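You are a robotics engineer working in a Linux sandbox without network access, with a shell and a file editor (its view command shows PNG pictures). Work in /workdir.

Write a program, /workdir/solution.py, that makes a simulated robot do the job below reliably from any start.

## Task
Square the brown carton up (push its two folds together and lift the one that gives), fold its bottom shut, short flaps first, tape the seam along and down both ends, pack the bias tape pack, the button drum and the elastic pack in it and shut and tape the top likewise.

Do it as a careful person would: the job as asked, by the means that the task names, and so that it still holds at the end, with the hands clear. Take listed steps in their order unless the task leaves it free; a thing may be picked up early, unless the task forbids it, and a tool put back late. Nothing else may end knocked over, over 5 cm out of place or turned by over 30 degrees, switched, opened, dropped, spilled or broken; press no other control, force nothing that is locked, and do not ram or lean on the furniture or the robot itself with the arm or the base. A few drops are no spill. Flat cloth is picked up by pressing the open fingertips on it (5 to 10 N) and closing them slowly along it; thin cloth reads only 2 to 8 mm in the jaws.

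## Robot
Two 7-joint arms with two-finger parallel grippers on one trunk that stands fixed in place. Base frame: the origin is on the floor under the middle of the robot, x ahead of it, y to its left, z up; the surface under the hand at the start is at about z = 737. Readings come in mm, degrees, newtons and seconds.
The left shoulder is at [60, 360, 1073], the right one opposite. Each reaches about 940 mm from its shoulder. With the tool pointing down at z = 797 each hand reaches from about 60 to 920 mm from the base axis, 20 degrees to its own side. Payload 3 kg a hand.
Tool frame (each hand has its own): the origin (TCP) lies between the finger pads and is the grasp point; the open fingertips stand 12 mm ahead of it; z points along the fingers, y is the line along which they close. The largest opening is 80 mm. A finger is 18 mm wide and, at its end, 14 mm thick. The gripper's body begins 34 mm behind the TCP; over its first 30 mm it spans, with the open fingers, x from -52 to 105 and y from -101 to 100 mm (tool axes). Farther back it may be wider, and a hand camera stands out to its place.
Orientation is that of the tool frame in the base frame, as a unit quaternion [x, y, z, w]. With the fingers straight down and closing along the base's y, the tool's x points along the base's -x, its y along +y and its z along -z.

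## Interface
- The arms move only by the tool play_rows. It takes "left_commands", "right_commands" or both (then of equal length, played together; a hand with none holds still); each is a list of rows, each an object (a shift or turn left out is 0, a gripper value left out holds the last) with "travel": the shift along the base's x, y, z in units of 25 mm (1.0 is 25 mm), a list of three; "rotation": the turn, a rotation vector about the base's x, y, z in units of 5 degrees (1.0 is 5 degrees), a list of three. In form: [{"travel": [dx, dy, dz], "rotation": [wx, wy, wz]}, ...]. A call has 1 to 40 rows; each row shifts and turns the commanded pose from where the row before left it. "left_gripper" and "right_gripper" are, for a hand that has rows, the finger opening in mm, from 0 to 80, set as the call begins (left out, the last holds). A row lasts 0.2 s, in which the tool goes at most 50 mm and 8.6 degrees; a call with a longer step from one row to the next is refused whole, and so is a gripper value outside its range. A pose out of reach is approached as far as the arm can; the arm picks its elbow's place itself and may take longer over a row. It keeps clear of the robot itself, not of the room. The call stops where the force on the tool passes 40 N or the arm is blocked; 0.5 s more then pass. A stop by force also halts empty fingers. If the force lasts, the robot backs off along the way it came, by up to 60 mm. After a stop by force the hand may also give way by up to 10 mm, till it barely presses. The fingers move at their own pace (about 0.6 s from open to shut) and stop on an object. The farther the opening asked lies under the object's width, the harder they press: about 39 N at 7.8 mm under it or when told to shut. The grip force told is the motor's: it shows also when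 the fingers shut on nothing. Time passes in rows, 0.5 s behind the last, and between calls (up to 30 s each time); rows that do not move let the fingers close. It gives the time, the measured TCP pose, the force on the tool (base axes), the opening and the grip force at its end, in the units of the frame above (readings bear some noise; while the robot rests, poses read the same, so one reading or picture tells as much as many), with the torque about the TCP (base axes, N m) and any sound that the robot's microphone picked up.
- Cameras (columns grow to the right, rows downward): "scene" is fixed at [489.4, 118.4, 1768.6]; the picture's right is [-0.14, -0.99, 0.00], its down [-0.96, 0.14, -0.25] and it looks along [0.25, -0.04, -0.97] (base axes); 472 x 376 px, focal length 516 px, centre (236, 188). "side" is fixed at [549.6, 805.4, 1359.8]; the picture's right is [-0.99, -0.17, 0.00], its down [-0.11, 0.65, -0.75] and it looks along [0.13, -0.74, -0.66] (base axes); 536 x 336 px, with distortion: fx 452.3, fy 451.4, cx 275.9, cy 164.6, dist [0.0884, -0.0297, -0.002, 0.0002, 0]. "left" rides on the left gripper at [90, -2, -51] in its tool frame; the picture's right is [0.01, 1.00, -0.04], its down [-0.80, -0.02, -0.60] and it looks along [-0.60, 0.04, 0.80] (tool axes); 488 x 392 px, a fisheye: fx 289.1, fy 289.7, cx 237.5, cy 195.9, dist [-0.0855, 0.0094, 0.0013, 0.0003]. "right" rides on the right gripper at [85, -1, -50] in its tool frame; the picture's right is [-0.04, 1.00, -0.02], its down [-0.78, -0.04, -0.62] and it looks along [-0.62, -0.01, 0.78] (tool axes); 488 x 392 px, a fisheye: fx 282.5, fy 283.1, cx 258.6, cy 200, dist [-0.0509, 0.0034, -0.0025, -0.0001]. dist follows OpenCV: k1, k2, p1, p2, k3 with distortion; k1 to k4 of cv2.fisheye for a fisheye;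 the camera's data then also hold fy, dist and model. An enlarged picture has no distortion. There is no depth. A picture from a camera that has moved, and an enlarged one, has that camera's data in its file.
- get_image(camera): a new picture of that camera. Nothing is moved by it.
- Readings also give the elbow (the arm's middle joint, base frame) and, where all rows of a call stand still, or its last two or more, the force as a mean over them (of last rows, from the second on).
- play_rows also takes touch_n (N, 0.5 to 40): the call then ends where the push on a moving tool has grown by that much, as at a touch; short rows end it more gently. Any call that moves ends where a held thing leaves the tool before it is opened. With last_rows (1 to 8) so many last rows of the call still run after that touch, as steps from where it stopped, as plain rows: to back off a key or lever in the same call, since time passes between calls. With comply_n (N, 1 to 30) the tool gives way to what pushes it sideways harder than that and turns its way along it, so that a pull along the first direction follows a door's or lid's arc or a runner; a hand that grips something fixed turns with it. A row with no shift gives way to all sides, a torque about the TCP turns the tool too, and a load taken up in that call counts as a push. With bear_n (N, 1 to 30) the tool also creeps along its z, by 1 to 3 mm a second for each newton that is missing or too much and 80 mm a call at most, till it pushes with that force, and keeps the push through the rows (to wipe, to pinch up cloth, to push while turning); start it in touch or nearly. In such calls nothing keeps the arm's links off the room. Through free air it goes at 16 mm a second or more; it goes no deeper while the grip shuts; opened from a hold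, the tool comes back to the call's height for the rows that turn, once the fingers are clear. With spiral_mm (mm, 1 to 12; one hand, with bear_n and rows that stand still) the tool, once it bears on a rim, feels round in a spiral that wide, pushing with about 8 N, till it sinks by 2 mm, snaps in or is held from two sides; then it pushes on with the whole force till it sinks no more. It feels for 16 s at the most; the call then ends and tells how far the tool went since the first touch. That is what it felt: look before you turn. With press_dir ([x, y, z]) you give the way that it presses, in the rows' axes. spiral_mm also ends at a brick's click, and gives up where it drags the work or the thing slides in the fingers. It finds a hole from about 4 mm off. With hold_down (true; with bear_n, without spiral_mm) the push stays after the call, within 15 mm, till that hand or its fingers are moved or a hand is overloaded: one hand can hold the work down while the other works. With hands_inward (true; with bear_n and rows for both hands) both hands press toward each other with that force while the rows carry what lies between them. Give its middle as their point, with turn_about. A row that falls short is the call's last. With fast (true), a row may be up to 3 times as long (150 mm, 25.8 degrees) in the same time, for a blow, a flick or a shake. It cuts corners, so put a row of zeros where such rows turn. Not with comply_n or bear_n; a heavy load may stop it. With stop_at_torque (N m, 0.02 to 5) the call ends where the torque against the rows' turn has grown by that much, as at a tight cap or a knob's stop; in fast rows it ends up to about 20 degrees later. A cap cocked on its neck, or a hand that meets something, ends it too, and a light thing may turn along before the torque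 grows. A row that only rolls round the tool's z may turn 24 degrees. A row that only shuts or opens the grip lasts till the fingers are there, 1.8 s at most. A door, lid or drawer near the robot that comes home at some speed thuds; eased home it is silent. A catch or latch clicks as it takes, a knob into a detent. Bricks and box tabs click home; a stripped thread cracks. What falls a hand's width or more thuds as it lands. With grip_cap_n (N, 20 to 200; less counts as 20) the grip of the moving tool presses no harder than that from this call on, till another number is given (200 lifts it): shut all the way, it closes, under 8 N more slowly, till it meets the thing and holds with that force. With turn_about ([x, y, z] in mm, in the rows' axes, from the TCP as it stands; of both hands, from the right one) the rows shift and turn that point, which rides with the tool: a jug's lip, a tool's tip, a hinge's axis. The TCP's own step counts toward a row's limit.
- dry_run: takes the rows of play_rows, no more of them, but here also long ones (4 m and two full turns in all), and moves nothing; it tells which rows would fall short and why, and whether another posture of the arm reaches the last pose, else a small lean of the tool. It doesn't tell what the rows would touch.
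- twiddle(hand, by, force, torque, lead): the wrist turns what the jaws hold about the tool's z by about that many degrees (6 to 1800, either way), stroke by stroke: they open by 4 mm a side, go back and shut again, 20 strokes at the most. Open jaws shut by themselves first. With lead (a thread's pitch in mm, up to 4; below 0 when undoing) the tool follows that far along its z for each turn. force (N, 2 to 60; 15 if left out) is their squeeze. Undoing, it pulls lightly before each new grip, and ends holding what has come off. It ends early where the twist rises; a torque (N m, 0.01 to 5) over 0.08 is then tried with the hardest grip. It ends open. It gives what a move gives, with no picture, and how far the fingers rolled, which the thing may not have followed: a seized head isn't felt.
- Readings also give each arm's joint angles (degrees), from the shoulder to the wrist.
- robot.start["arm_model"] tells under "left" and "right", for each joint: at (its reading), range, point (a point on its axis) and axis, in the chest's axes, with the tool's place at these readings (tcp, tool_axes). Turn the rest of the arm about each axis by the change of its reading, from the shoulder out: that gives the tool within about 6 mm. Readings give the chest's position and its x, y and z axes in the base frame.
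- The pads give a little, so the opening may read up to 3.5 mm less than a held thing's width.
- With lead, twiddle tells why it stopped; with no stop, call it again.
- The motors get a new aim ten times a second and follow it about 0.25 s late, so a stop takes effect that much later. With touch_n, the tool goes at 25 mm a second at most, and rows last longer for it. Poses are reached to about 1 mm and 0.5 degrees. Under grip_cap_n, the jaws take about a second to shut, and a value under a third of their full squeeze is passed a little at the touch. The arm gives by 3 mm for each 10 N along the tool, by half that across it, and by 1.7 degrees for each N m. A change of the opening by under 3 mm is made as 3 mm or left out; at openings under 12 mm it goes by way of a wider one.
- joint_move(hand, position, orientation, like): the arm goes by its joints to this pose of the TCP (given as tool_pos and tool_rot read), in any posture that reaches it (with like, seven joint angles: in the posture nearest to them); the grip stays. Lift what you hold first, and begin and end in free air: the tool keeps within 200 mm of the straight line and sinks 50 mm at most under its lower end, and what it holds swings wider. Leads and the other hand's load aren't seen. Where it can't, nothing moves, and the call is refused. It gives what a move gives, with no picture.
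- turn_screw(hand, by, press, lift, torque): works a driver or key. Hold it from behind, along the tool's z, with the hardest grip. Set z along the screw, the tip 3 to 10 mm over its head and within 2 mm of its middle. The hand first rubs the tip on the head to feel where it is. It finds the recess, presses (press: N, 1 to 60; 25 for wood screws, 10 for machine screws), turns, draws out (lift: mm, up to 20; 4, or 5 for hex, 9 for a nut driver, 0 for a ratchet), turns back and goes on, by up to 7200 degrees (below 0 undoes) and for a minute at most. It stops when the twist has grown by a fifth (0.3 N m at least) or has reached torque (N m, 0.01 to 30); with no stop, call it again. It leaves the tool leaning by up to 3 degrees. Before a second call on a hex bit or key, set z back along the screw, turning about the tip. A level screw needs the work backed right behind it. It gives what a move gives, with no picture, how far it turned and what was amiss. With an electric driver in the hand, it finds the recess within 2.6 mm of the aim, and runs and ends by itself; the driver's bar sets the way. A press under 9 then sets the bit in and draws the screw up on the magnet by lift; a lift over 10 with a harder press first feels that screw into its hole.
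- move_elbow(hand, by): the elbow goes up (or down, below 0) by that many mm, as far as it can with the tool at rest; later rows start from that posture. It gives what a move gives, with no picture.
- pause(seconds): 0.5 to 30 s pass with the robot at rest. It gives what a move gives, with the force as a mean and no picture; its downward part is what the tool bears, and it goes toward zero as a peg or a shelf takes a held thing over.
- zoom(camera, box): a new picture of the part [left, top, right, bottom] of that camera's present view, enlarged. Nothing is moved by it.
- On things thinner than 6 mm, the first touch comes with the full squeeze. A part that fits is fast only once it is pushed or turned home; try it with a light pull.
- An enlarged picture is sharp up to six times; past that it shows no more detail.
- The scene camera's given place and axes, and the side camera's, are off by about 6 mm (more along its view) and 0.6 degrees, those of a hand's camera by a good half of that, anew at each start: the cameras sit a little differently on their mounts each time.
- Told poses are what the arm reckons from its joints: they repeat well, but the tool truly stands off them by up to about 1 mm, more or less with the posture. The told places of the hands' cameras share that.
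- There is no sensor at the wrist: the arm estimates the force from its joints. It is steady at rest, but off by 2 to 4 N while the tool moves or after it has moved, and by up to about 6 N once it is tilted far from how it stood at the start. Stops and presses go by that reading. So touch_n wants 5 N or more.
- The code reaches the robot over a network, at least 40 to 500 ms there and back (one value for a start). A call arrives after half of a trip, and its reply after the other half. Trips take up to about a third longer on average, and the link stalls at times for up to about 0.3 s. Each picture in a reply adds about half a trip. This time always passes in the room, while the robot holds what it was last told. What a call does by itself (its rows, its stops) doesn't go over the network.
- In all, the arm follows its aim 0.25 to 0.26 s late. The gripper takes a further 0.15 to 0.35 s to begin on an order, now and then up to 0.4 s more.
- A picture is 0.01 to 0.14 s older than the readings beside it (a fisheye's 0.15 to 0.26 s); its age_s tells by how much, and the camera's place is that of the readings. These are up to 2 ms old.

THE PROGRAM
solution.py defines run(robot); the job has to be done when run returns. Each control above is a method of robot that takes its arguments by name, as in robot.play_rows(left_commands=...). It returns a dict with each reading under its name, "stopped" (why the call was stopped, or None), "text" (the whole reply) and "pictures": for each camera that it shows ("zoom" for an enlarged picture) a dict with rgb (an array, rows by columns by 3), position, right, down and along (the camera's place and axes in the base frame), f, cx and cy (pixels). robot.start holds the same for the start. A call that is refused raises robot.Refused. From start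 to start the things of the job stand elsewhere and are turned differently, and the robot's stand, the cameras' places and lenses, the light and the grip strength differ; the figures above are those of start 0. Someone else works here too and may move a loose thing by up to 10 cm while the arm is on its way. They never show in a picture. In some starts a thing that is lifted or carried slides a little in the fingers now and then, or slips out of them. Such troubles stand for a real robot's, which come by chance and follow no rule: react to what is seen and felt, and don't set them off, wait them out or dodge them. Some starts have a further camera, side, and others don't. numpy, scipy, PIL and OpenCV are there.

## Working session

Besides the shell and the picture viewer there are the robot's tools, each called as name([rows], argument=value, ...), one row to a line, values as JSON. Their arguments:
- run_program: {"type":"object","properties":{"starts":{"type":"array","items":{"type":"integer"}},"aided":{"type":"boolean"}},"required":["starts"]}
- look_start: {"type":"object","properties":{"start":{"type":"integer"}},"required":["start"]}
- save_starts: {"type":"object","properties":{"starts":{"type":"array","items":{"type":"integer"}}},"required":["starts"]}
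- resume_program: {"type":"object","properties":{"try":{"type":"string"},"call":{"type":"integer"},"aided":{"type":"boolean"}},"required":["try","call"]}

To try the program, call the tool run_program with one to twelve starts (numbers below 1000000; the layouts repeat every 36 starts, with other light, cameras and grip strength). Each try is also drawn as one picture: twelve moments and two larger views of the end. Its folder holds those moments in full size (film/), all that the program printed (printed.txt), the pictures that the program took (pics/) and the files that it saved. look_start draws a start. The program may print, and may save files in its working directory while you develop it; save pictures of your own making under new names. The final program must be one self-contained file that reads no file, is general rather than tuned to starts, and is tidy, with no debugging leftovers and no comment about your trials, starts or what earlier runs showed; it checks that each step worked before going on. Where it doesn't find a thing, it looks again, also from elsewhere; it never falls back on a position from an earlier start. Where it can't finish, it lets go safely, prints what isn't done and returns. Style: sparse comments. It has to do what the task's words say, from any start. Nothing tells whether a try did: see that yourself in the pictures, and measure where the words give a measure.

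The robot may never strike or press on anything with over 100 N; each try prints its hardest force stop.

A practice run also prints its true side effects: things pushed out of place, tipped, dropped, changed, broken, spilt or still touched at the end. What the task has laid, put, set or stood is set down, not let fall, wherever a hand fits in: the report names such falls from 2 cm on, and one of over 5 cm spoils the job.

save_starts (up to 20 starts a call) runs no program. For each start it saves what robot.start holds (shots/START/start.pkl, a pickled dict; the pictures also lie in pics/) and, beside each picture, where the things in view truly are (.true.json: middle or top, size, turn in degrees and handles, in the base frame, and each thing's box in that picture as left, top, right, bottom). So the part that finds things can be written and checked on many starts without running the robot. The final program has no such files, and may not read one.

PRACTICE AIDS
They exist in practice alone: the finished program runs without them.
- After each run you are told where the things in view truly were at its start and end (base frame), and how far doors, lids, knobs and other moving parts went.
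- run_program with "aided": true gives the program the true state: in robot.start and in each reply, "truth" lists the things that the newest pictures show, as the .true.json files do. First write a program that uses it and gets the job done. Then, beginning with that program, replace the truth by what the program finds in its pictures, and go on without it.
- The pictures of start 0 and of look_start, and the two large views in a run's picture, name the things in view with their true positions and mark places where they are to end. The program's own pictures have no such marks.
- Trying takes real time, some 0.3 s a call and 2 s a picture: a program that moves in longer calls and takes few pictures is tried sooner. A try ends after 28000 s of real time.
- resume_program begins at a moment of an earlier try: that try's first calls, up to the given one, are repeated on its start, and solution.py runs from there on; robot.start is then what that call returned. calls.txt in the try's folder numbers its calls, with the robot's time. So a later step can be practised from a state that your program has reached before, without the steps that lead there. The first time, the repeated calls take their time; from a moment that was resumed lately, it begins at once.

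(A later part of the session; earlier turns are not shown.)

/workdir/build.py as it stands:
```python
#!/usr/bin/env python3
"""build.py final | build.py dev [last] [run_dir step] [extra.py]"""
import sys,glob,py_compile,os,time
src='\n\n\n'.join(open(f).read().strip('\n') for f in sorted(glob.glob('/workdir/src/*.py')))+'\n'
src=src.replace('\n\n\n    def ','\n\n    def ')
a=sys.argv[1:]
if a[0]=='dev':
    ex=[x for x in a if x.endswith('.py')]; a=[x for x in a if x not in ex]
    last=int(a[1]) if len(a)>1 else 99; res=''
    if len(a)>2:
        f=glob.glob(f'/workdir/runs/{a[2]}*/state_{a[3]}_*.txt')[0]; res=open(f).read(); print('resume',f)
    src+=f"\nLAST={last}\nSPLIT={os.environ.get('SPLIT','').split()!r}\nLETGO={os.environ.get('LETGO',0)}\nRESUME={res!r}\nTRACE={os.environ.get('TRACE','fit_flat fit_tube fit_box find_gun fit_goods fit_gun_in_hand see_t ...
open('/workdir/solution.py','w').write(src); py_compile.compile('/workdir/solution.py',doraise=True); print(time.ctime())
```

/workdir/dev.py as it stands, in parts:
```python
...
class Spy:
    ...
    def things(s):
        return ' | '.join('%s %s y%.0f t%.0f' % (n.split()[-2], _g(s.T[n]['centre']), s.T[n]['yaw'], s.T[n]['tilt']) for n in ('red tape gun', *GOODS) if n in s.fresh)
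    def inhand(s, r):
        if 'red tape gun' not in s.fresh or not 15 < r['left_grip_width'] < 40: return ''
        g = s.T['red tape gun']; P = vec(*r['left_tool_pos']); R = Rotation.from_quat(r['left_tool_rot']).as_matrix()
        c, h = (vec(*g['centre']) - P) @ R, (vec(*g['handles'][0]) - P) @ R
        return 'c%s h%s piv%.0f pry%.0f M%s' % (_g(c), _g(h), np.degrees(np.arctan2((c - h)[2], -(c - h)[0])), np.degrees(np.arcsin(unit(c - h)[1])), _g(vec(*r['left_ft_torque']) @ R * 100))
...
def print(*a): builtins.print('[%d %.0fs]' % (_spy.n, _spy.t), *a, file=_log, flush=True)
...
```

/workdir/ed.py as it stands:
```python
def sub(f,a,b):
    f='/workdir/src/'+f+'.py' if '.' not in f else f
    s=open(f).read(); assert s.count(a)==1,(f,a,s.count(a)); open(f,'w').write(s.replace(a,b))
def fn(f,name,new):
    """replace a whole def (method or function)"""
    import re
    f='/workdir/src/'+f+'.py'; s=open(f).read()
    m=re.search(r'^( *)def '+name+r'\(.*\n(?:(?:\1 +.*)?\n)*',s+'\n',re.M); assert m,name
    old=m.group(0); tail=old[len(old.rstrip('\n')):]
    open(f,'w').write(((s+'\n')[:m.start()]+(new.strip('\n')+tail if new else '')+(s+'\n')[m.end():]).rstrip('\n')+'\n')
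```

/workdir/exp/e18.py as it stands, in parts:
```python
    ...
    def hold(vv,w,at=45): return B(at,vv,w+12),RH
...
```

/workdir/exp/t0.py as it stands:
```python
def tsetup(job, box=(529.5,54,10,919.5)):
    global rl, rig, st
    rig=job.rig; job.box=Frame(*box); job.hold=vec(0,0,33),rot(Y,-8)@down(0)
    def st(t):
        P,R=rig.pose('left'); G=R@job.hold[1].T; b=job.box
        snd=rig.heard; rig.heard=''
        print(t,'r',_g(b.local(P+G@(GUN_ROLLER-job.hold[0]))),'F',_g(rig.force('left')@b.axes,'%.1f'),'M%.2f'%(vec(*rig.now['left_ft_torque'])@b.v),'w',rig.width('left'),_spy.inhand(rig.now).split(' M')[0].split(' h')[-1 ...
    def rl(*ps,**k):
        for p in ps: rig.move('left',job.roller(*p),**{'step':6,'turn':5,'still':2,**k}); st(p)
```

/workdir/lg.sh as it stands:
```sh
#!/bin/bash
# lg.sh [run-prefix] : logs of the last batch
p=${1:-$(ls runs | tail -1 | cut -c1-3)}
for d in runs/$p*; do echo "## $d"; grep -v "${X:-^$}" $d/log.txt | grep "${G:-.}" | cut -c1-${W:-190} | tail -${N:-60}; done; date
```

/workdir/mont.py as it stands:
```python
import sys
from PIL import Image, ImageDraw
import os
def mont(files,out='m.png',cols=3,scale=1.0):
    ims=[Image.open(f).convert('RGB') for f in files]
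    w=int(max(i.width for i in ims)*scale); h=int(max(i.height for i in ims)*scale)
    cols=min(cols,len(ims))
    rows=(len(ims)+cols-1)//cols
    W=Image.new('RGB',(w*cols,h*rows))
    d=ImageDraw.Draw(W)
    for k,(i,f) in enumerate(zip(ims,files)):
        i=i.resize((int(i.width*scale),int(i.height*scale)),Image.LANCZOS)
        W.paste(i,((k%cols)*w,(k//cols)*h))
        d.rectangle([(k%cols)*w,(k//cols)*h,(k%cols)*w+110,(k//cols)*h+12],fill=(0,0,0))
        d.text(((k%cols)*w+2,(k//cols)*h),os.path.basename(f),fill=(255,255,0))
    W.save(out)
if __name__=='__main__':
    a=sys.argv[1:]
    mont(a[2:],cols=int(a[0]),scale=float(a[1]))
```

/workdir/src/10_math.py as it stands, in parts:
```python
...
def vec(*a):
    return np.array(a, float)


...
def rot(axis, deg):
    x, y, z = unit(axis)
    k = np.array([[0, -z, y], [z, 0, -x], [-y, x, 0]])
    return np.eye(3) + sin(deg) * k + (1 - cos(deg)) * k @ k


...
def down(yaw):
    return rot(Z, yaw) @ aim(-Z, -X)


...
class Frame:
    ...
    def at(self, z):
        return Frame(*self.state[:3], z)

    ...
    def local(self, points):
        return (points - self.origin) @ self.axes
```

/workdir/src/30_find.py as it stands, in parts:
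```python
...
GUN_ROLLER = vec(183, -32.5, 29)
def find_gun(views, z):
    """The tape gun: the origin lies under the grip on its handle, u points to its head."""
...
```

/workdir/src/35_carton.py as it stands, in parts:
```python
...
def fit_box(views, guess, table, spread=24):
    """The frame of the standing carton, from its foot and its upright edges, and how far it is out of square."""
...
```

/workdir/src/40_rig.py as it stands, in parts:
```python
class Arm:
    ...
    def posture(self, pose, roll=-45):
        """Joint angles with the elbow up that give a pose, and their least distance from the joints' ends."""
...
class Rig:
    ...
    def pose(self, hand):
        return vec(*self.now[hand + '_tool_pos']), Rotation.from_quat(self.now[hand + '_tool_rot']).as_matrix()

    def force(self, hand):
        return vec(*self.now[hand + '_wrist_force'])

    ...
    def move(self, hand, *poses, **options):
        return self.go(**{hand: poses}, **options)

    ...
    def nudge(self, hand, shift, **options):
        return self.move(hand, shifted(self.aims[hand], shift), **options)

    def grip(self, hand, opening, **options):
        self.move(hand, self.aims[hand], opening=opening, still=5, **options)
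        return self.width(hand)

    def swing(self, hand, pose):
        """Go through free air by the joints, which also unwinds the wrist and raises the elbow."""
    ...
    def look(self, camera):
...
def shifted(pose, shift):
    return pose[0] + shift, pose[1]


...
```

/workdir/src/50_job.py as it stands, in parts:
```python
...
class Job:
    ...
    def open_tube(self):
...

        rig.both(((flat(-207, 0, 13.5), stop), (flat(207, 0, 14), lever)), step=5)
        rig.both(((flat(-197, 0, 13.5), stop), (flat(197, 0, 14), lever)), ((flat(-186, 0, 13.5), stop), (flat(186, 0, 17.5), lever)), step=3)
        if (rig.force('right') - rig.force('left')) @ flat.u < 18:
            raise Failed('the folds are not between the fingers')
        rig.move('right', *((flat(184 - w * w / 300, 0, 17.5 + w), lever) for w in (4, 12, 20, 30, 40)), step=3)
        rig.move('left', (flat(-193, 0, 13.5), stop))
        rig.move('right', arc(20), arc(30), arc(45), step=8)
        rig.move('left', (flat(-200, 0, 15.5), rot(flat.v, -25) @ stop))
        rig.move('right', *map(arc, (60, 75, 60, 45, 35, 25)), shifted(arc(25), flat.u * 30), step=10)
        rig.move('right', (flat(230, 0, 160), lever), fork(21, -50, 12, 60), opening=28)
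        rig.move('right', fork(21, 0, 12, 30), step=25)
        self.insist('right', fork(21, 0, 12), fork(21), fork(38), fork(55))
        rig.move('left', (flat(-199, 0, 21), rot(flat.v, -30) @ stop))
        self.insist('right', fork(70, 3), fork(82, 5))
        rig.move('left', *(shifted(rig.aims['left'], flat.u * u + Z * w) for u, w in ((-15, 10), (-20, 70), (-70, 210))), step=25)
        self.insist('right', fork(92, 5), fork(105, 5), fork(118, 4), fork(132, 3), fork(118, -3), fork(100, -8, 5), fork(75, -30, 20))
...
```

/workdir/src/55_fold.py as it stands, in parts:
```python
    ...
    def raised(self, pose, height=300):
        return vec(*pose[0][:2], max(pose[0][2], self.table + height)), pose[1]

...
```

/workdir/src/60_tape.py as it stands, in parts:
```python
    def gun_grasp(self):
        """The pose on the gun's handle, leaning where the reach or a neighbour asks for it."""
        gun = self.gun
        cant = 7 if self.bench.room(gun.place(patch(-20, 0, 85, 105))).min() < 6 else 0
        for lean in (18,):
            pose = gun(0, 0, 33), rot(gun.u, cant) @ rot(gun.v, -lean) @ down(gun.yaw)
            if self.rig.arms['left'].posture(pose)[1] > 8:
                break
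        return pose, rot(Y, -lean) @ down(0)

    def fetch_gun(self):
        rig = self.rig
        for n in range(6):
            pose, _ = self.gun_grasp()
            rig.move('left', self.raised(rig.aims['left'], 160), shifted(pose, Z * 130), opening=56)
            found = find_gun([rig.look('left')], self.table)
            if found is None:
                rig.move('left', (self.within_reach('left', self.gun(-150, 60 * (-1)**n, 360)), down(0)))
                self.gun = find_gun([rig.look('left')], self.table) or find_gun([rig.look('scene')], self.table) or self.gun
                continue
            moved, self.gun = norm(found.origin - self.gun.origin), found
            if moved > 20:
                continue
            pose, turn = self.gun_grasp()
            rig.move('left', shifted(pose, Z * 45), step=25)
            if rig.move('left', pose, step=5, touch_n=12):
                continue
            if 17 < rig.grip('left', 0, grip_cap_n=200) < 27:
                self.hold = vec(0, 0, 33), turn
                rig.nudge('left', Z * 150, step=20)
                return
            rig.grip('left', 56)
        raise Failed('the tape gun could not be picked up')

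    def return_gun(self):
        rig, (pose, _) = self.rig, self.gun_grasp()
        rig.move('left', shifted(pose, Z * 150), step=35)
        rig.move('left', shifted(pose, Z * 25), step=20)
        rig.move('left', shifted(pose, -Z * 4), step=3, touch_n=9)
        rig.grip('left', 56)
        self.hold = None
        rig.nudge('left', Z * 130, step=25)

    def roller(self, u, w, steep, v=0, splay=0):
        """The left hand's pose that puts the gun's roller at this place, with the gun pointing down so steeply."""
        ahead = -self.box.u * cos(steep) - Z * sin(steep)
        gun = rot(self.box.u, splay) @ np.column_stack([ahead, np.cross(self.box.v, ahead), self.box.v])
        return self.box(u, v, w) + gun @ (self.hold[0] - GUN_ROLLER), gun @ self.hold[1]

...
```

View /workdir/runs/050_start37/pics/186_zoom.png

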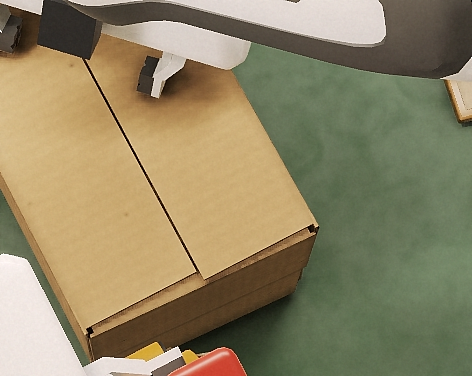

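```bash
cd /workdir && for f in $(grep -l "rip\b" runs/0[0-2]*/printed.txt runs/0[01]*/log.txt runs/02[0-2]*/log.txt 2>/dev/null); do echo "## $f $(grep -c 'heard: rip' $f)"; done; cat exp/e6.py | cut -c1-220 | head -30; cat exp/e7.py | cut -c1-220| head -30
```

```text
## runs/008_start0/log.txt 0
## runs/019_start0/log.txt 0
## runs/021_start0/log.txt 4
## runs/022_start0/log.txt 10
def run(robot):
    b=Bot(robot); t0=time.time()
    def st(t):
        print(t,'roller',b.pos('left')+b.R('left')@ROLLER,'F',b.F('left'),'M',b.M('left')*10,'w',b.w('left'),'q',b.q('left').round())
    b.mv('right',V(670,30,790),down(90),g=0); b.mv('right',V(670,30,757),step=8)
    b.mv('left',*gunpose(V(570,180,850),60),step=25,turn=6,still=2); st('a')
    b.mv('left',*gunpose(V(570,180,772),60),step=15,still=2); st('b')
    for z in (766,763,760,757):
        b.mv('left',*gunpose(V(570,180,z),60),still=2); st(z)
    for x in (580,600,620):
        b.mv('left',*gunpose(V(x,180,757),60),step=8,still=2); st(x)
    zat(b,'scene',V(600,180,750),90)
    for x,z in ((630,762),(650,775),(680,780),(670,780)):
        b.mv('left',*gunpose(V(x,180,z),60),step=8,still=2); st((x,z))
    zat(b,'scene',V(620,180,750),90); zat(b,'side',V(620,180,750),90)
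    for x,z in ((690,765),(690,757),(710,757)):
        b.mv('left',*gunpose(V(x,180,z),60),step=8,still=2); st((x,z))
    zat(b,'scene',V(640,180,750),90); zat(b,'side',V(640,180,750),90)
    b.mv('left',*gunpose(V(740,180,765),60),step=8,still=2); st('up')
    for phi in (80,100,115,125,135,140,145):
        b.mv('left',[gunpose(V(740+max(0,phi-120)*.3,180,765+max(0,phi-120)*.5),p) for p in (phi-5,phi)],step=25,still=2); st(phi)
    b.mv('left',*gunpose(V(760,180,820),145),step=8,still=2); st('up')
    b.mv('left',*gunpose(V(700,300,900),90),step=20,still=2); st('away')
    zat(b,'scene',V(660,180,750),120); zat(b,'side',V(660,180,750),120)
def run(robot):
    b=Bot(robot); t0=time.time()
    def st(t):
        print(t,'roller',b.pos('left')+b.R('left')@ROLLER,'F',b.F('left'),'M',b.M('left')*10)
    b.mv('right',V(670,130,790),down(90),g=0); b.mv('right',V(670,130,757),step=8)
    y=304
    b.mv('left',*gunpose(V(690,y,850),40),step=25,turn=6,still=2); st('a')
    b.mv('left',*gunpose(V(690,y,758),40),step=10,still=2); st('b')
    for x in (710,740,770):
        b.mv('left',*gunpose(V(x,y,756),40),step=8,still=2); st(x)
    zat(b,'scene',V(700,y,750),120)
    b.mv('left',*gunpose(V(780,y,790),40),step=8,still=2); st('up')
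    zat(b,'scene',V(700,y,750),120)
    b.mv('left',*gunpose(V(700,450,900),60),step=20,still=2); st('away')
    zat(b,'scene',V(700,y,750),160); print(list(b.T))
```

```bash
cd /workdir && for r in 008 009 010 021 022; do echo "## $r"; cat runs/${r}_start0/log.txt 2>/dev/null | grep -i "roller\|heard\|rip" | cut -c1-150 | sed -E 's/ +/ /g; s/FR.*\]//; s/ q \[.*//; s/box.*//; s/roller//' | head -19 | tr '\n' ';' | cut -c1-1250; echo; done
```

```text
## 008
grip t8 L 779,471,771 F 1.5,0.3,1.0 R 560,-50,950 F 0.8,-0.2,-0.4 W2 B[0 -0 0 0] T[0 ? 0 ?] c 676,270,739 y-92 t0;

## 009
a  [569.8 180.2 849.8] F [ 6. -1.1 -1.7] M [ 2.7 -2.4 -7.7] w 21.9;b  [569.7 179.7 772.3] F [ 4.5 0. -1.6] M [ 3. -3.7 -6. ] w 21.9;766  [569.8 179.9 765.2] F [ 3.8 0. -0.4] M [ 4. -3.4 -5.1] w 21.9;763  [569.5 179.7 763. ] F [ 4.8 -1.5 1.6] M [ 4.5 -2.7 -5.8] w 21.9;760  [568.1 179.6 762.8] F [ 4.9 -2.9 6.5] M [ 4.5 0. -5.2] w 21.9;757  [568.2 179.6 762.2] F [ 4.8 -1.4 13.2] M [ 6.4 2.8 -4.8] w 21.9;580  [574.7 179.3 762.1] F [ 2. -1.9 10.1] M [ 3. 6.2 -3.7] w 21.9;600  [594.9 179.1 762.6] F [ 2.2 -2.8 10. ] M [ 2.9 6.6 -3.9] w 21.9;620  [615.5 179.8 762.8] F [ 1.4 -0.9 8.3] M [ 2. 5.2 -3.7] w 21.9;(630, 762)  [627.9 180.4 763.4] F [ 3.2 -1.5 1.8] M [-0.3 -0.6 -4.3] w 21.9;(650, 775)  [649.9 179.1 774.5] F [ 3.2 -1.1 -2.6] M [ 1.3 -3.6 -4.7] w 21.9;(680, 780)  [679.5 179.7 779.1] F [ 3.7 -1.3 -2.2] M [ 1.9 -3.2 -4.7] w 21.9;(670, 780)  [669.7 179.9 779.5] F [ 6.1 -3.2 -3.5] M [ 0.3 -3.7 -6.6] w 21.9;(690, 765)  [689.6 179.3 764. ] F [ 3.3 -1.8 -3.2] M [ 0.3 -3.1 -4.2] w 21.9;(690, 757)  [688.9 179.1 763. ] F [ 5.3 -0.6 9.9] M [ 2. 2.3 -5. ] w 21.9;(710, 757)  [705.7 179.5 763.1] F [ 3.5 -1.3 7. ] M [ 1.7 4.6 -6.3] w 21.9;up  [739.1 180. 763.9] F [ 4.7 -1.4 -3. ] M [ 1.3 -3.8 -6.1] w 21.9;80  [739.7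 179. 764. ] F [ 6.7 -1.3 -2.8] 

## 010
a  [793. 469.8 848. ] F [ 1.3 -2.6 -3.1] M [ 1.1 -0.5 -3.2];b  [793.2 470.7 758.5] F [-0.6 -2.4 4.2] M [ 3.5 -2. -0.9];710  [800.6 472.4 757.8] F [-1.5 -3.3 4.4] M [ 5.9 -2. -1.5];740  [800.5 472.5 757.8] F [ 0.9 -4. 2.5] M [ 7.5 -1.6 -3.5];770  [800.4 472.4 757.7] F [ 0.1 -3.8 5. ] M [ 6.2 -1.1 -2.5];up  [798.1 471. 760.4] F [ 1.8 -1.7 -3.3] M [ 0.5 0. -2.8];away  [707.7 616.7 933.1] F [ 1.8 -2.2 -1.5] M [ 1.7 1.1 -2.4];

## 021
near  [-134.8 -1.3 -50.3] F [ 1.1 2.9 -6.9]  21.9;-127  [-127.1 -1.4 -50.7] F [ 1.1 2.6 -6.8]  21.9;-124  [-126.1 -1.5 -50.7] F [ 0.3 2.6 -9.1]  21.9;-121  [-126. -1.8 -51.5] F [-1.4 2.7 -8.6]  21.9;-118  [-125. -1.7 -51.7] F [-4.4 3.6 -7.3]  21.9; >> heard: rip;(-119, -35, 95)  [-124.6 -1. -36.3] F [-2.1 1.8 -8.6]  21.9; >> heard: rip;(-119, -15, 95)  [-124.8 -0.7 -16.3] F [-0.8 1.4 -8.8]  21.9; >> heard: rip;(-119, 3, 93)  [-124.7 -1.3 1.6] F [-1.6 1.7 -9.2]  22.2; >> heard: rip;(-117, 10, 91)  [-120.7 -2.2 10.6] F [-3.4 1.9 -3.8]  22.2;(-110, 13, 90)  [-116. -2.2 13.6] F [-3.1 2.7 -2.1]  22.2;(-90, 13, 90)  [-101.8 -2.7 14.8] F [-8.1 0.1 4.2]  23.4;(-70, 13, 90)  [-82.7 -2.5 14.9] F [-7.2 2.5 4.8]  25.5;

## 022
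near  [-136.2 -0.8 -50.6] F [ 5. 2.2 -7.2] M0.16  21.9;(-120, -50, 105)  [-126.3 -1.3 -52.5] F [-3.1 2.9 -7.4] M0.79  21.9; >> heard: rip;(-120, -20, 105)  [-126.1 -1.3 -22.8] F [-0.6 2.6 -9. ] M0.82  21.9; >> heard: rip;(-120, 3, 105)  [-126. -1.8 0.5] F [-2. 4.5 -8.4] M0.84  21.9;(-119, 12, 105)  [-119.6 -1.5 11.9] F [ 0.5 3. -5. ] M0.25  21.9;(-114, 18, 105)  [-114.4 -1.7 17.7] F [ 2.5 2.3 -10.1] M0.17  21.9; >> heard: rip;(-100, 18, 105)  [-99.3 -1.7 18.7] F [ 1.2 3.4 -4.1] M-0.09  21.9; >> heard: rip;(-95, 14, 105)  [-91.5 -2. 18.6] F [-0.6 0.5 3.7] M-0.47  21.9; >> heard: rip;(-70, 13, 105)  [-66.3 -2.2 18.6] F [-0.3 3.3 5.2] M-0.66  21.9; >> heard: rip;(-50, 13, 105)  [-46.3 -2.3 18.4] F [-1.1 3. 5.4] M-0.60  21.9; >> heard: rip;(-10, 13, 105)  [-5.5 -2.8 18.2] F [0.1 2.2 4.6] M-0.69  22.2; >> heard: rip, rip;
```

```bash
cd /workdir && cat > exp/t2.py <<'E'
def extra(job):
    rig=job.rig; p=job.flat(-70,0,0)
    tsetup(job,(p[0]-40,p[1],10,job.table+5))
    rig.move('right',(vec(450,-350,1050),down(0)))
    g=job.gun; rig.move('left',(g(0,0,163),rot(g.v,-18)@down(g.yaw)),opening=34)
    g=job.gun=find_gun([rig.look('left')],job.table); R=rot(g.v,-18)@down(g.yaw)
    rig.move('left',(g(-5,0,70),R),(g(-5,0,33),R),step=15); rig.move('left',(g(11,0,33),R),step=4,still=2); print(_spy.things().split('|')[0])
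    rig.grip('left',0); print('grip',rig.now['left_gripper_force'],_spy.inhand(rig.now))
    job.hold=vec(8,0,33),rot(Y,-18)@down(0)
    rig.nudge('left',Z*200,step=25)
    rig.move('left',job.roller(0,230,90,330,90),job.roller(0,60,90),job.roller(0,50,28),step=25,turn=6)
    rl((0,22,28))
    for w in np.arange(17,4,-0.8):
        rig.move('left',job.roller(0,21,28),job.roller(0,w,28),step=6,still=3)
        P,R=rig.pose('left'); d=job.box.local(P+R@job.hold[1].T@(GUN_ROLLER-job.hold[0]))[2]-w; F=rig.force('left')[2]; M=vec(*rig.now['left_ft_torque'])@job.box.v
        rig.move('left',job.roller(32,w,28),step=6); print('w%.1f d%.1f F%.1f M%.2f'%(w,d,F,M),rig.heard)
        if 'rip' in rig.heard: break
        rig.move('left',job.roller(32,21,28))
    st('rolled')
    for k in (1,2,3,4): rl((32+k*26,w+k*1.1,28))
    rl((170,30,28),(200,30,28))
E
TRACE=find_gun ./build.py dev 1 exp/t0.py exp/t2.py
```

```text
Mon Jan  4 11:29:14 2027
```

run_program(starts=[37,73,109], aided=true)

```text
start 37: the program ran to its end; ended at 131 s after 74 calls; force stops 0; side effects: tape gun is still touched; picture: runs/051_start37/film.png
truly, at the start (base frame, mm): brown carton middle [611.0, 144.0, 749.0], turned -97.0 degrees; bias tape pack middle [610.0, -323.0, 774.0], turned -122.0 degrees; brown carton inside top [567.0, 149.0, 825.0], turned -97.0 degrees; button drum middle [553.0, -251.0, 775.0], turned 112.0 degrees; elastic pack middle [667.0, -256.0, 773.0], turned 54.0 degrees; red tape gun middle [578.0, 400.0, 776.0], turned 20.0 degrees; brown carton left wall middle [615.0, 178.0, 755.0], turned to 2.0 degrees (shut 90.0, open 0.0); brown carton left bottom flap middle [531.0, 188.0, 755.0], turned to 0.0 degrees (shut 90.0, open 0.0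); brown carton left top flap middle [700.0, 169.0, 755.0], turned to 0.0 degrees (shut 90.0, open 0.0); brown carton front bottom flap middle [523.0, 154.0, 749.0], turned to 0.0 degrees (shut 90.0, open 0.0); brown carton front top flap middle [700.0, 133.0, 749.0], turned to 0.0 degrees (shut 90.0, open 0.0); order board middle [614.0, -286.0, 753.0], turned -92.0 degrees; brown carton back wall middle [594.0, -5.0, 758.0], turned to 178.0 degrees (shut 90.0, open 0.0); brown carton back bottom flap middle [506.0, 5.0, 758.0], turned to 0.0 degrees (shut 90.0, open 0.0); carton leaflet middle [874.0, 40.0, 880.0], turned -100.0 degrees; small yellow t-shirt middle [473.0, -529.0, 797.0], its own corners (two of the hem, then the upper outer ends) [[484.0, -608.0, 767.0], [470.0, -536.0, 767.0], [568.0, -473.0, 767.0], [401.0, -590.0, 767.0]], the middle of its top edge [490.0, -444.0, 771.0], 20% lying open
truly, at the end (base frame, mm): brown carton middle [611.0, 144.0, 749.0], turned -97.0 degrees; bias tape pack middle [610.0, -323.0, 774.0], turned -122.0 degrees; brown carton inside top [567.0, 149.0, 825.0], turned -97.0 degrees; button drum middle [553.0, -251.0, 775.0], turned 112.0 degrees; elastic pack middle [667.0, -256.0, 773.0], turned 54.0 degrees; red tape gun middle [769.0, 172.0, 873.0], turned -169.0 degrees; brown carton left top flap middle [700.0, 169.0, 755.0], turned to 0.4 degrees (shut 90.0, open 0.0); brown carton front top flap middle [700.0, 133.0, 749.0], turned to 0.0 degrees (shut 90.0, open 0.0); carton leaflet middle [893.0, 35.0, 880.0], turned -103.0 degrees; brown carton left wall middle [615.0, 178.0, 755.0], turned to 2.0 degrees (shut 90.0, open 0.0); brown carton back top flap middle [683.0, -15.0, 758.0], turned to 0.0 degrees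 (shut 90.0, open 0.0); brown carton right top flap middle [675.0, -50.0, 751.0], turned to -0.0 degrees (shut 90.0, open 0.0); brown carton left bottom flap middle [531.0, 188.0, 755.0], turned to 0.0 degrees (shut 90.0, open 0.0); brown carton back wall middle [594.0, -5.0, 758.0], turned to 178.0 degrees (shut 90.0, open 0.0); brown carton front bottom flap middle [523.0, 154.0, 749.0], turned to 0.0 degrees (shut 90.0, open 0.0); small yellow t-shirt middle [473.0, -529.0, 797.0], its own corners (two of the hem, then the upper outer ends) [[484.0, -608.0, 767.0], [470.0, -536.0, 767.0], [568.0, -473.0, 767.0], [401.0, -590.0, 767.0]], the middle of its top edge [490.0, -444.0, 771.0], 20% lying open
truly, parts that move: brown carton left wall turns from 90 (shut) to 0 (open) degrees: 2 at the start, 2 to 2 on the way, 2 at the end; brown carton left bottom flap turns from 90 (shut) to 0 (open) degrees: 0 at the start, 0 to 0 on the way, 0 at the end; brown carton left top flap turns from 90 (shut) to 0 (open) degrees: 0 at the start, 0 to 0.4 on the way, 0.4 at the end; brown carton front bottom flap turns from 90 (shut) to 0 (open) degrees: 0 at the start, 0 to 0 on the way, 0 at the end; brown carton front top flap turns from 90 (shut) to 0 (open) degrees: 0 at the start, 0 to 0 on the way, 0 at the end; brown carton back wall turns from 90 (shut) to 0 (open) degrees: 178 at the start, 178 to 178 on the way, 178 at the end; brown carton back bottom flap turns from 90 (shut) to 0 (open) degrees: 0 at the start, 0 to 0 on the way, 0 at the end; brown carton right bottom flap turns from 90 (shut) to 0 (open) degrees: -0 at the start, -0 to -0 on the way, -0 at the end

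start 73: the program ran to its end; ended at 154 s after 74 calls; force stops 0; side effects: tape gun is still touched; picture: runs/051_start73/film.png
truly, at the start (base frame, mm): brown carton middle [611.0, 143.0, 749.0], turned -97.0 degrees; bias tape pack middle [610.0, -323.0, 774.0], turned -122.0 degrees; brown carton inside top [567.0, 148.0, 825.0], turned -97.0 degrees; button drum middle [553.0, -251.0, 775.0], turned 112.0 degrees; elastic pack middle [667.0, -256.0, 773.0], turned 54.0 degrees; order board middle [614.0, -286.0, 753.0], turned -92.0 degrees; brown carton left bottom flap middle [531.0, 188.0, 755.0], turned to 0.0 degrees (shut 90.0, open 0.0); brown carton left wall middle [615.0, 178.0, 755.0], turned to 2.0 degrees (shut 90.0, open 0.0); brown carton front bottom flap middle [523.0, 154.0, 749.0], turned to 0.0 degrees (shut 90.0, open 0.0); brown carton left top flap middle [700.0, 169.0, 755.0], turned to 0.0 degrees (shut 90.0, open 0.0); brown carton front top flap middle [700.0, 133.0, 749.0], turned to 0.0 degrees (shut 90.0, open 0.0); brown carton right wall middle [590.0, -41.0, 751.0], turned to 2.0 degrees (shut 90.0, open 0.0); red tape gun middle [578.0, 400.0, 776.0], turned 20.0 degrees; brown carton right bottom flap middle [506.0, -31.0, 751.0], turned to -0.0 degrees (shut 90.0, open 0.0); brown carton back bottom flap middle [506.0, 5.0, 758.0], turned to 0.0 degrees (shut 90.0, open 0.0); small yellow t-shirt middle [473.0, -529.0, 797.0], its own corners (two of the hem, then the upper outer ends) [[484.0, -608.0, 767.0], [470.0, -536.0, 767.0], [568.0, -473.0, 767.0], [401.0, -590.0, 767.0]], the middle of its top edge [490.0, -444.0, 771.0], 20% lying open
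truly, at the end (base frame, mm): brown carton middle [611.0, 143.0, 749.0], turned -97.0 degrees; bias tape pack middle [610.0, -323.0, 774.0], turned -122.0 degrees; brown carton inside top [567.0, 148.0, 825.0], turned -97.0 degrees; button drum middle [553.0, -251.0, 775.0], turned 112.0 degrees; elastic pack middle [667.0, -256.0, 773.0], turned 54.0 degrees; red tape gun middle [766.0, 179.0, 872.0], turned -174.0 degrees; brown carton left top flap middle [700.0, 169.0, 755.0], turned to 0.0 degrees (shut 90.0, open 0.0); brown carton front top flap middle [700.0, 133.0, 749.0], turned to 0.0 degrees (shut 90.0, open 0.0); carton leaflet middle [894.0, 37.0, 880.0], turned -104.0 degrees; brown carton left wall middle [615.0, 178.0, 755.0], turned to 2.0 degrees (shut 90.0, open 0.0); brown carton back top flap middle [683.0, -16.0, 758.0], turned to 0.0 degrees (shut 90.0, open 0.0); brown carton right top flap middle [675.0, -50.0, 751.0], turned to -0.0 degrees (shut 90.0, open 0.0); brown carton left bottom flap middle [531.0, 188.0, 755.0], turned to 0.0 degrees (shut 90.0, open 0.0); brown carton back wall middle [594.0, -6.0, 758.0], turned to 178.0 degrees (shut 90.0, open 0.0); brown carton front bottom flap middle [523.0, 154.0, 749.0], turned to 0.0 degrees (shut 90.0, open 0.0); small yellow t-shirt middle [473.0, -529.0, 797.0], its own corners (two of the hem, then the upper outer ends) [[484.0, -608.0, 767.0], [470.0, -536.0, 767.0], [568.0, -473.0, 767.0], [401.0, -590.0, 767.0]], the middle of its top edge [490.0, -444.0, 771.0], 20% lying open
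truly, parts that move: brown carton left bottom flap turns from 90 (shut) to 0 (open) degrees: 0 at the start, 0 to 0 on the way, 0 at the end; brown carton left wall turns from 90 (shut) to 0 (open) degrees: 2 at the start, 2 to 2 on the way, 2 at the end; brown carton front bottom flap turns from 90 (shut) to 0 (open) degrees: 0 at the start, 0 to 0 on the way, 0 at the end; brown carton left top flap turns from 90 (shut) to 0 (open) degrees: 0 at the start, 0 to 0 on the way, 0 at the end; brown carton front top flap turns from 90 (shut) to 0 (open) degrees: 0 at the start, 0 to 0 on the way, 0 at the end; brown carton right wall turns from 90 (shut) to 0 (open) degrees: 2 at the start, 2 to 2 on the way, 2 at the end; brown carton right bottom flap turns from 90 (shut) to 0 (open) degrees: -0 at the start, -0 to -0 on the way, -0 at the end; brown carton back bottom flap turns from 90 (shut) to 0 (open) degrees: 0 at the start, 0 to 0 on the way, 0 at the end

start 109: the program ran to its end; ended at 142 s after 74 calls; force stops 0; side effects: tape gun is still touched; carton leaflet is still touched; picture: runs/051_start109/film.png
truly, at the start (base frame, mm): bias tape pack middle [610.0, -323.0, 774.0], turned -122.0 degrees; brown carton inside top [567.0, 148.0, 825.0], turned -97.0 degrees; button drum middle [553.0, -251.0, 775.0], turned 112.0 degrees; elastic pack middle [667.0, -256.0, 773.0], turned 54.0 degrees; brown carton left bottom flap middle [531.0, 188.0, 755.0], turned to 0.0 degrees (shut 90.0, open 0.0); brown carton front bottom flap middle [523.0, 154.0, 749.0], turned to 0.0 degrees (shut 90.0, open 0.0); brown carton left wall middle [615.0, 178.0, 755.0], turned to 2.0 degrees (shut 90.0, open 0.0); brown carton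 left top flap middle [700.0, 169.0, 755.0], turned to 0.0 degrees (shut 90.0, open 0.0); red tape gun middle [578.0, 400.0, 776.0], turned 20.0 degrees; brown carton front top flap middle [700.0, 133.0, 749.0], turned to 0.0 degrees (shut 90.0, open 0.0); brown carton back bottom flap middle [506.0, 5.0, 758.0], turned to 0.0 degrees (shut 90.0, open 0.0); brown carton back wall middle [594.0, -6.0, 758.0], turned to 178.0 degrees (shut 90.0, open 0.0); order board middle [614.0, -286.0, 753.0], turned -92.0 degrees; brown carton right bottom flap middle [506.0, -31.0, 751.0], turned to -0.0 degrees (shut 90.0, open 0.0); brown carton right wall middle [590.0, -41.0, 751.0], turned to 2.0 degrees (shut 90.0, open 0.0); brown carton back top flap middle [683.0, -16.0, 758.0], turned to 0.0 degrees (shut 90.0, open 0.0)
truly, at the end (base frame, mm): brown carton middle [611.0, 143.0, 749.0], turned -97.0 degrees; bias tape pack middle [610.0, -323.0, 774.0], turned -122.0 degrees; brown carton inside top [567.0, 148.0, 825.0], turned -97.0 degrees; button drum middle [553.0, -251.0, 775.0], turned 112.0 degrees; elastic pack middle [667.0, -256.0, 773.0], turned 54.0 degrees; red tape gun middle [768.0, 180.0, 872.0], turned -170.0 degrees; brown carton left top flap middle [700.0, 169.0, 755.0], turned to 0.0 degrees (shut 90.0, open 0.0); brown carton front top flap middle [700.0, 133.0, 749.0], turned to 0.0 degrees (shut 90.0, open 0.0); carton leaflet middle [893.0, 34.0, 880.0], turned -103.0 degrees; brown carton left wall middle [615.0, 178.0, 755.0], turned to 2.0 degrees (shut 90.0, open 0.0); brown carton back top flap middle [683.0, -16.0, 758.0], turned to 0.0 degrees (shut 90.0, open 0.0); brown carton right top flap middle [675.0, -50.0, 751.0], turned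 to -0.0 degrees (shut 90.0, open 0.0); brown carton left bottom flap middle [531.0, 188.0, 755.0], turned to 0.0 degrees (shut 90.0, open 0.0); brown carton back wall middle [594.0, -6.0, 758.0], turned to 178.0 degrees (shut 90.0, open 0.0); brown carton front bottom flap middle [523.0, 153.0, 749.0], turned to 0.0 degrees (shut 90.0, open 0.0); small yellow t-shirt middle [473.0, -529.0, 797.0], its own corners (two of the hem, then the upper outer ends) [[484.0, -608.0, 767.0], [470.0, -536.0, 767.0], [568.0, -473.0, 767.0], [401.0, -590.0, 767.0]], the middle of its top edge [490.0, -444.0, 771.0], 20% lying open
truly, parts that move: brown carton left bottom flap turns from 90 (shut) to 0 (open) degrees: 0 at the start, 0 to 0 on the way, 0 at the end; brown carton front bottom flap turns from 90 (shut) to 0 (open) degrees: 0 at the start, 0 to 0 on the way, 0 at the end; brown carton left wall turns from 90 (shut) to 0 (open) degrees: 2 at the start, 2 to 2 on the way, 2 at the end; brown carton left top flap turns from 90 (shut) to 0 (open) degrees: 0 at the start, 0 to 0 on the way, 0 at the end; brown carton front top flap turns from 90 (shut) to 0 (open) degrees: 0 at the start, 0 to 0 on the way, 0 at the end; brown carton back bottom flap turns from 90 (shut) to 0 (open) degrees: 0 at the start, 0 to 0 on the way, 0 at the end; brown carton back wall turns from 90 (shut) to 0 (open) degrees: 178 at the start, 178 to 178 on the way, 178 at the end; brown carton right bottom flap turns from 90 (shut) to 0 (open) degrees: -0 at the start, -0 to -0 on the way, -0 at the end
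```

```bash
cd /workdir && X="done\|END" W=110 ./lg.sh | sed -E 's/^\[[0-9 s]*\] *//; s/ W[0-9?] .*//'
```

```text
## runs/051_start109
find_gun (545.7,374.1,21.1,745.0) ~ tape 578,400,776 y20 t0 | tape 610,-323,774 y-122 t0 | button 5
find_gun (545.1,370.8,20.6,745.0) ~ tape 578,400,776 y20 t0 | tape 610,-323,774 y-122 t0 | button 
tape 578,400,776 y20 t0 
grip 34.1 c-28,17,10 h61,1,-18 piv18 pry10 M7,-8,12
(0, 22, 28) r 0,2,22 F -1.6,-3.2,-1.3 M-0.26 w 22.1 60,0,-18 piv18 pry10  
w17.0 d3.0 F3.1 M0.14 
w16.2 d3.4 F4.8 M0.49 
w15.4 d4.2 F6.8 M0.41 
w14.6 d5.4 F4.0 M0.57 
w13.8 d5.6 F5.2 M0.53 
w13.0 d6.7 F5.4 M0.74 
w12.2 d7.1 F5.8 M0.70 
w11.4 d7.6 F8.3 M0.69 
w10.6 d8.3 F8.1 M0.84 
w9.8 d9.0 F7.7 M1.02 
w9.0 d8.6 F8.9 M0.90 
w8.2 d8.9 F7.2 M0.97 
w7.4 d8.5 F7.8 M0.95 
w6.6 d8.9 F7.7 M1.09 
w5.8 d8.8 F9.5 M1.09 
w5.0 d8.6 F8.4 M1.01 
w4.2 d9.3 F10.1 M1.04 
rolled r 32,1,21 F -1.7,-3.3,-1.6 M0.01 w 21.8 58,-0,-17 piv18 pry11  
(58, np.float64(5.299999999999988), 28) r 55,1,12 F -3.3,-2.7,7.4 M1.07 w 22.7 58,-4,-17 piv18 pry14
(84, np.float64(6.399999999999989), 28) r 82,2,11 F -3.4,-2.5,8.3 M0.72 w 23.0 57,-4,-16 piv18 pry14
>>  left hand out of reach, approached as far as the arm can: row 4 (row 4: joint 7 at its end (1 is
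.py", line 489, in move
    return self.go(**{hand: poses}, **options)
           ~~~~~~~^^^^^^^^^^^^^^^^^^^^^^^^^^^^
  File "solution.py", line 1177, in _split
    if not f or n < 2: return _go(self, left, right, **k)
                              ~~~^^^^^^^^^^^^^^^^^^^^^^^^
  File "solution.py", line 485, in go
    raise Failed('a pose is out of reach')
<run_path>.Failed: a pose is out of reach
## runs/051_start37
find_gun (547.4,370.2,20.8,746.4) ~ tape 578,400,776 y20 t0 | tape 610,-323,774 y-122 t0 | button 5
find_gun (545.6,369.2,20.3,746.4) ~ tape 578,400,776 y20 t0 | tape 610,-323,774 y-122 t0 | button 
tape 578,401,776 y20 t0 
grip 21.4 c-27,18,12 h61,0,-17 piv18 pry11 M-9,0,-21
(0, 22, 28) r 1,-1,22 F -0.3,-0.6,-4.3 M-0.01 w 22.1 61,0,-19 piv20 pry10  
w17.0 d1.4 F-3.2 M0.24 
w16.2 d1.9 F-2.2 M0.23 
w15.4 d2.6 F-0.6 M0.31 
w14.6 d3.4 F-1.3 M0.43 
w13.8 d4.0 F1.5 M0.58 
w13.0 d4.2 F1.3 M0.71 
w12.2 d4.5 F1.4 M0.84 
w11.4 d4.7 F1.9 M0.70 
w10.6 d4.0 F1.4 M0.63 
w9.8 d4.4 F2.6 M0.78 
w9.0 d5.8 F2.2 M0.89 
w8.2 d4.8 F1.3 M0.73 
w7.4 d4.7 F1.9 M0.85 
w6.6 d5.2 F1.9 M0.82 
w5.8 d5.4 F2.2 M0.84 
w5.0 d5.1 F2.7 M0.61 
w4.2 d5.2 F2.3 M0.81 
rolled r 33,-0,21 F -0.8,-0.9,-4.7 M-0.21 w 22.1 59,1,-18 piv20 pry10  
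(58, np.float64(5.299999999999988), 28) r 57,-1,11 F -0.1,-0.7,3.1 M0.83 w 22.9 59,-3,-17 piv19 pry1
(84, np.float64(6.399999999999989), 28) r 83,1,10 F -0.6,0.3,-0.7 M0.63 w 22.9 59,-4,-17 piv19 pry14
>>  left hand out of reach, approached as far as the arm can: row 3 (row 3: joint 7 at its end (1 is
.py", line 489, in move
    return self.go(**{hand: poses}, **options)
           ~~~~~~~^^^^^^^^^^^^^^^^^^^^^^^^^^^^
  File "solution.py", line 1177, in _split
    if not f or n < 2: return _go(self, left, right, **k)
                              ~~~^^^^^^^^^^^^^^^^^^^^^^^^
  File "solution.py", line 485, in go
    raise Failed('a pose is out of reach')
<run_path>.Failed: a pose is out of reach
## runs/051_start73
find_gun (544.4,372.2,21.1,746.2) ~ tape 578,400,776 y20 t0 | tape 610,-323,774 y-122 t0 | button 5
find_gun (543.8,370.2,20.3,746.2) ~ tape 578,400,776 y20 t0 | tape 610,-323,774 y-122 t0 | button 
tape 578,400,776 y20 t0 
grip 25.2 c-29,17,13 h59,-0,-15 piv18 pry10 M4,-14,6
(0, 22, 28) r -1,1,23 F -1.0,4.4,-3.0 M-0.22 w 22.0 60,1,-16 piv18 pry10  
w17.0 d2.7 F-0.8 M0.03 
w16.2 d3.1 F-0.1 M0.20 
w15.4 d4.0 F1.4 M0.26 
w14.6 d4.2 F3.4 M0.49 
w13.8 d5.0 F3.6 M0.62 
w13.0 d5.8 F4.7 M0.54 
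w12.2 d6.5 F4.6 M0.60 
w11.4 d7.0 F5.0 M0.69 
w10.6 d7.3 F5.0 M0.61 
w9.8 d8.0 F3.9 M0.75 
w9.0 d7.6 F4.1 M0.69 
w8.2 d7.6 F5.7 M0.88 
w7.4 d8.0 F4.9 M0.76 
w6.6 d7.7 F4.0 M0.87 
w5.8 d8.1 F5.3 M0.74 
w5.0 d8.4 F5.2 M0.79 
w4.2 d7.4 F4.6 M0.90 
rolled r 30,1,21 F -0.6,4.9,-2.0 M0.02 w 22.0 57,-0,-12 piv16 pry11  
(58, np.float64(5.299999999999988), 28) r 53,1,12 F -0.4,5.1,4.8 M0.80 w 22.7 57,-4,-12 piv15 pry14 
(84, np.float64(6.399999999999989), 28) r 81,1,12 F -2.0,5.7,5.6 M0.54 w 23.0 57,-4,-11 piv15 pry14 
>>  left hand out of reach, approached as far as the arm can: row 4 (row 4: joint 7 at its end (1 is
.py", line 489, in move
    return self.go(**{hand: poses}, **options)
           ~~~~~~~^^^^^^^^^^^^^^^^^^^^^^^^^^^^
  File "solution.py", line 1177, in _split
    if not f or n < 2: return _go(self, left, right, **k)
                              ~~~^^^^^^^^^^^^^^^^^^^^^^^^
  File "solution.py", line 485, in go
    raise Failed('a pose is out of reach')
<run_path>.Failed: a pose is out of reach
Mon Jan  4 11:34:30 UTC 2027
```

```bash
cd /workdir && ls runs/051_start109/film | head -20; python3 mont.py 3 0.8 runs/009_start0/pics/0{25,31,36,51}_zoom.png $(ls runs/051_start109/film/*.png | tail -2)
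```

```text
00_0s.png
01_9s.png
02_20s.png
03_42s.png
04_53s.png
05_65s.png
06_76s.png
07_88s.png
08_100s.png
09_117s.png
10_133s.png
11_142s.png
```

View /workdir/m.png

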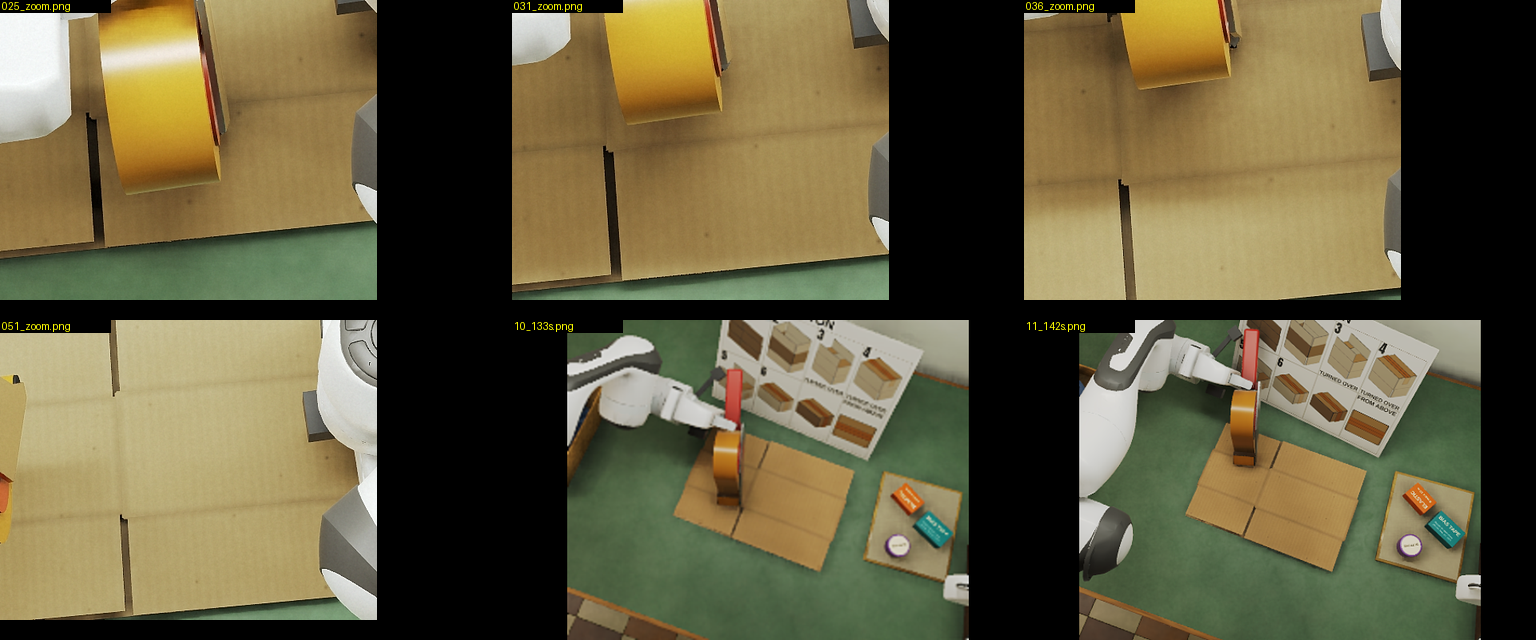

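```bash
cd /workdir && python3 - <<'E'
from ed import *
sub('50_job',"rig.move('left', (flat(-200, 0, 15.5), rot(flat.v, -25) @ stop))","rig.move('left', (flat(-194, 0, 15.5), rot(flat.v, -3) @ stop), (flat(-200, 0, 17), rot(flat.v, -25) @ stop), turn=2.5)")
sub('60_tape',"""        for lean in (18,):
            pose = gun(0, 0, 33), rot(gun.u, cant) @ rot(gun.v, -lean) @ down(gun.yaw)
            if self.rig.arms['left'].posture(pose)[1] > 8:
                break
        return pose, rot(Y, -lean) @ down(0)
""","""        return gun(0, 0, 33), rot(gun.u, cant) @ rot(gun.v, -18) @ down(gun.yaw)
""")
sub('60_tape',"pose, _ = self.gun_grasp()","pose = self.gun_grasp()")
sub('60_tape',"pose, turn = self.gun_grasp()","pose = self.gun_grasp()")
sub('60_tape',"rig, (pose, _) = self.rig, self.gun_grasp()","rig, pose = self.rig, shifted(self.gun_grasp(), self.gun.u * 12)")
sub('60_tape',"""            if 17 < rig.grip('left', 0, grip_cap_n=200) < 27:
                self.hold = vec(0, 0, 33), turn
""","""            rig.grip('left', 30)
            rig.nudge('left', self.gun.u * 18, step=4)
            if 17 < rig.grip('left', 0, grip_cap_n=200) < 27:
                self.hold = vec(12, 0, 33), rot(Y, -18) @ down(0)
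""")
E
cat > exp/t3.py <<'E'
def extra(job):
    self=job; rig=job.rig
    rig.move('left', self.raised(shifted(rig.aims['left'], self.box.v * 120), 280))
    rig.swing('left', (self.box.at(self.table)(0, 215, 240), down(self.box.yaw - 90)))
    self.box = fit_box([rig.look('left')], self.box, self.table)[0] or self.box
    box = self.box
    rig.move('left', (box.at(self.table)(90, 300, 350), down(box.yaw)))
    self.fetch_gun(); print('grip',rig.now['left_gripper_force'])
    tsetup(job,box.state); job.hold=vec(12,0,33),rot(Y,-18)@down(0); st('lifted')
    rig.move('left',job.roller(-20,115,90,430,90),step=25,turn=6)
    job.hold=vec(12,0,33),rot(Y,-16)@down(0)
    rig.move('left',job.roller(-20,-55,90,225),step=25,turn=6); rig.move('left',job.roller(-20,-55,90,108),step=10)
    rig.move('left',*[job.roller(*p) for p in ((-20,-55,90,125),(-60,45,90,125),(-160,45,85),(-150,-14,82),(-142,-45,82))],step=20)
    rl((-135,-45,82))
    for u in (-125,-123,-121.5,-120,-118,-115,-111,-105):
        rig.move('left',job.roller(-135,-45,82),step=10); rl((u,-45,82)); rig.move('left',job.roller(u,-14,82),step=6)
        if 'rip' in rig.heard: break
        rig.move('left',job.roller(-135,-14,82))
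    st('up')
E
TRACE="fit_box" ./build.py dev 6 exp/t0.py exp/t3.py
```

```text
Mon Jan  4 11:35:04 2027
```

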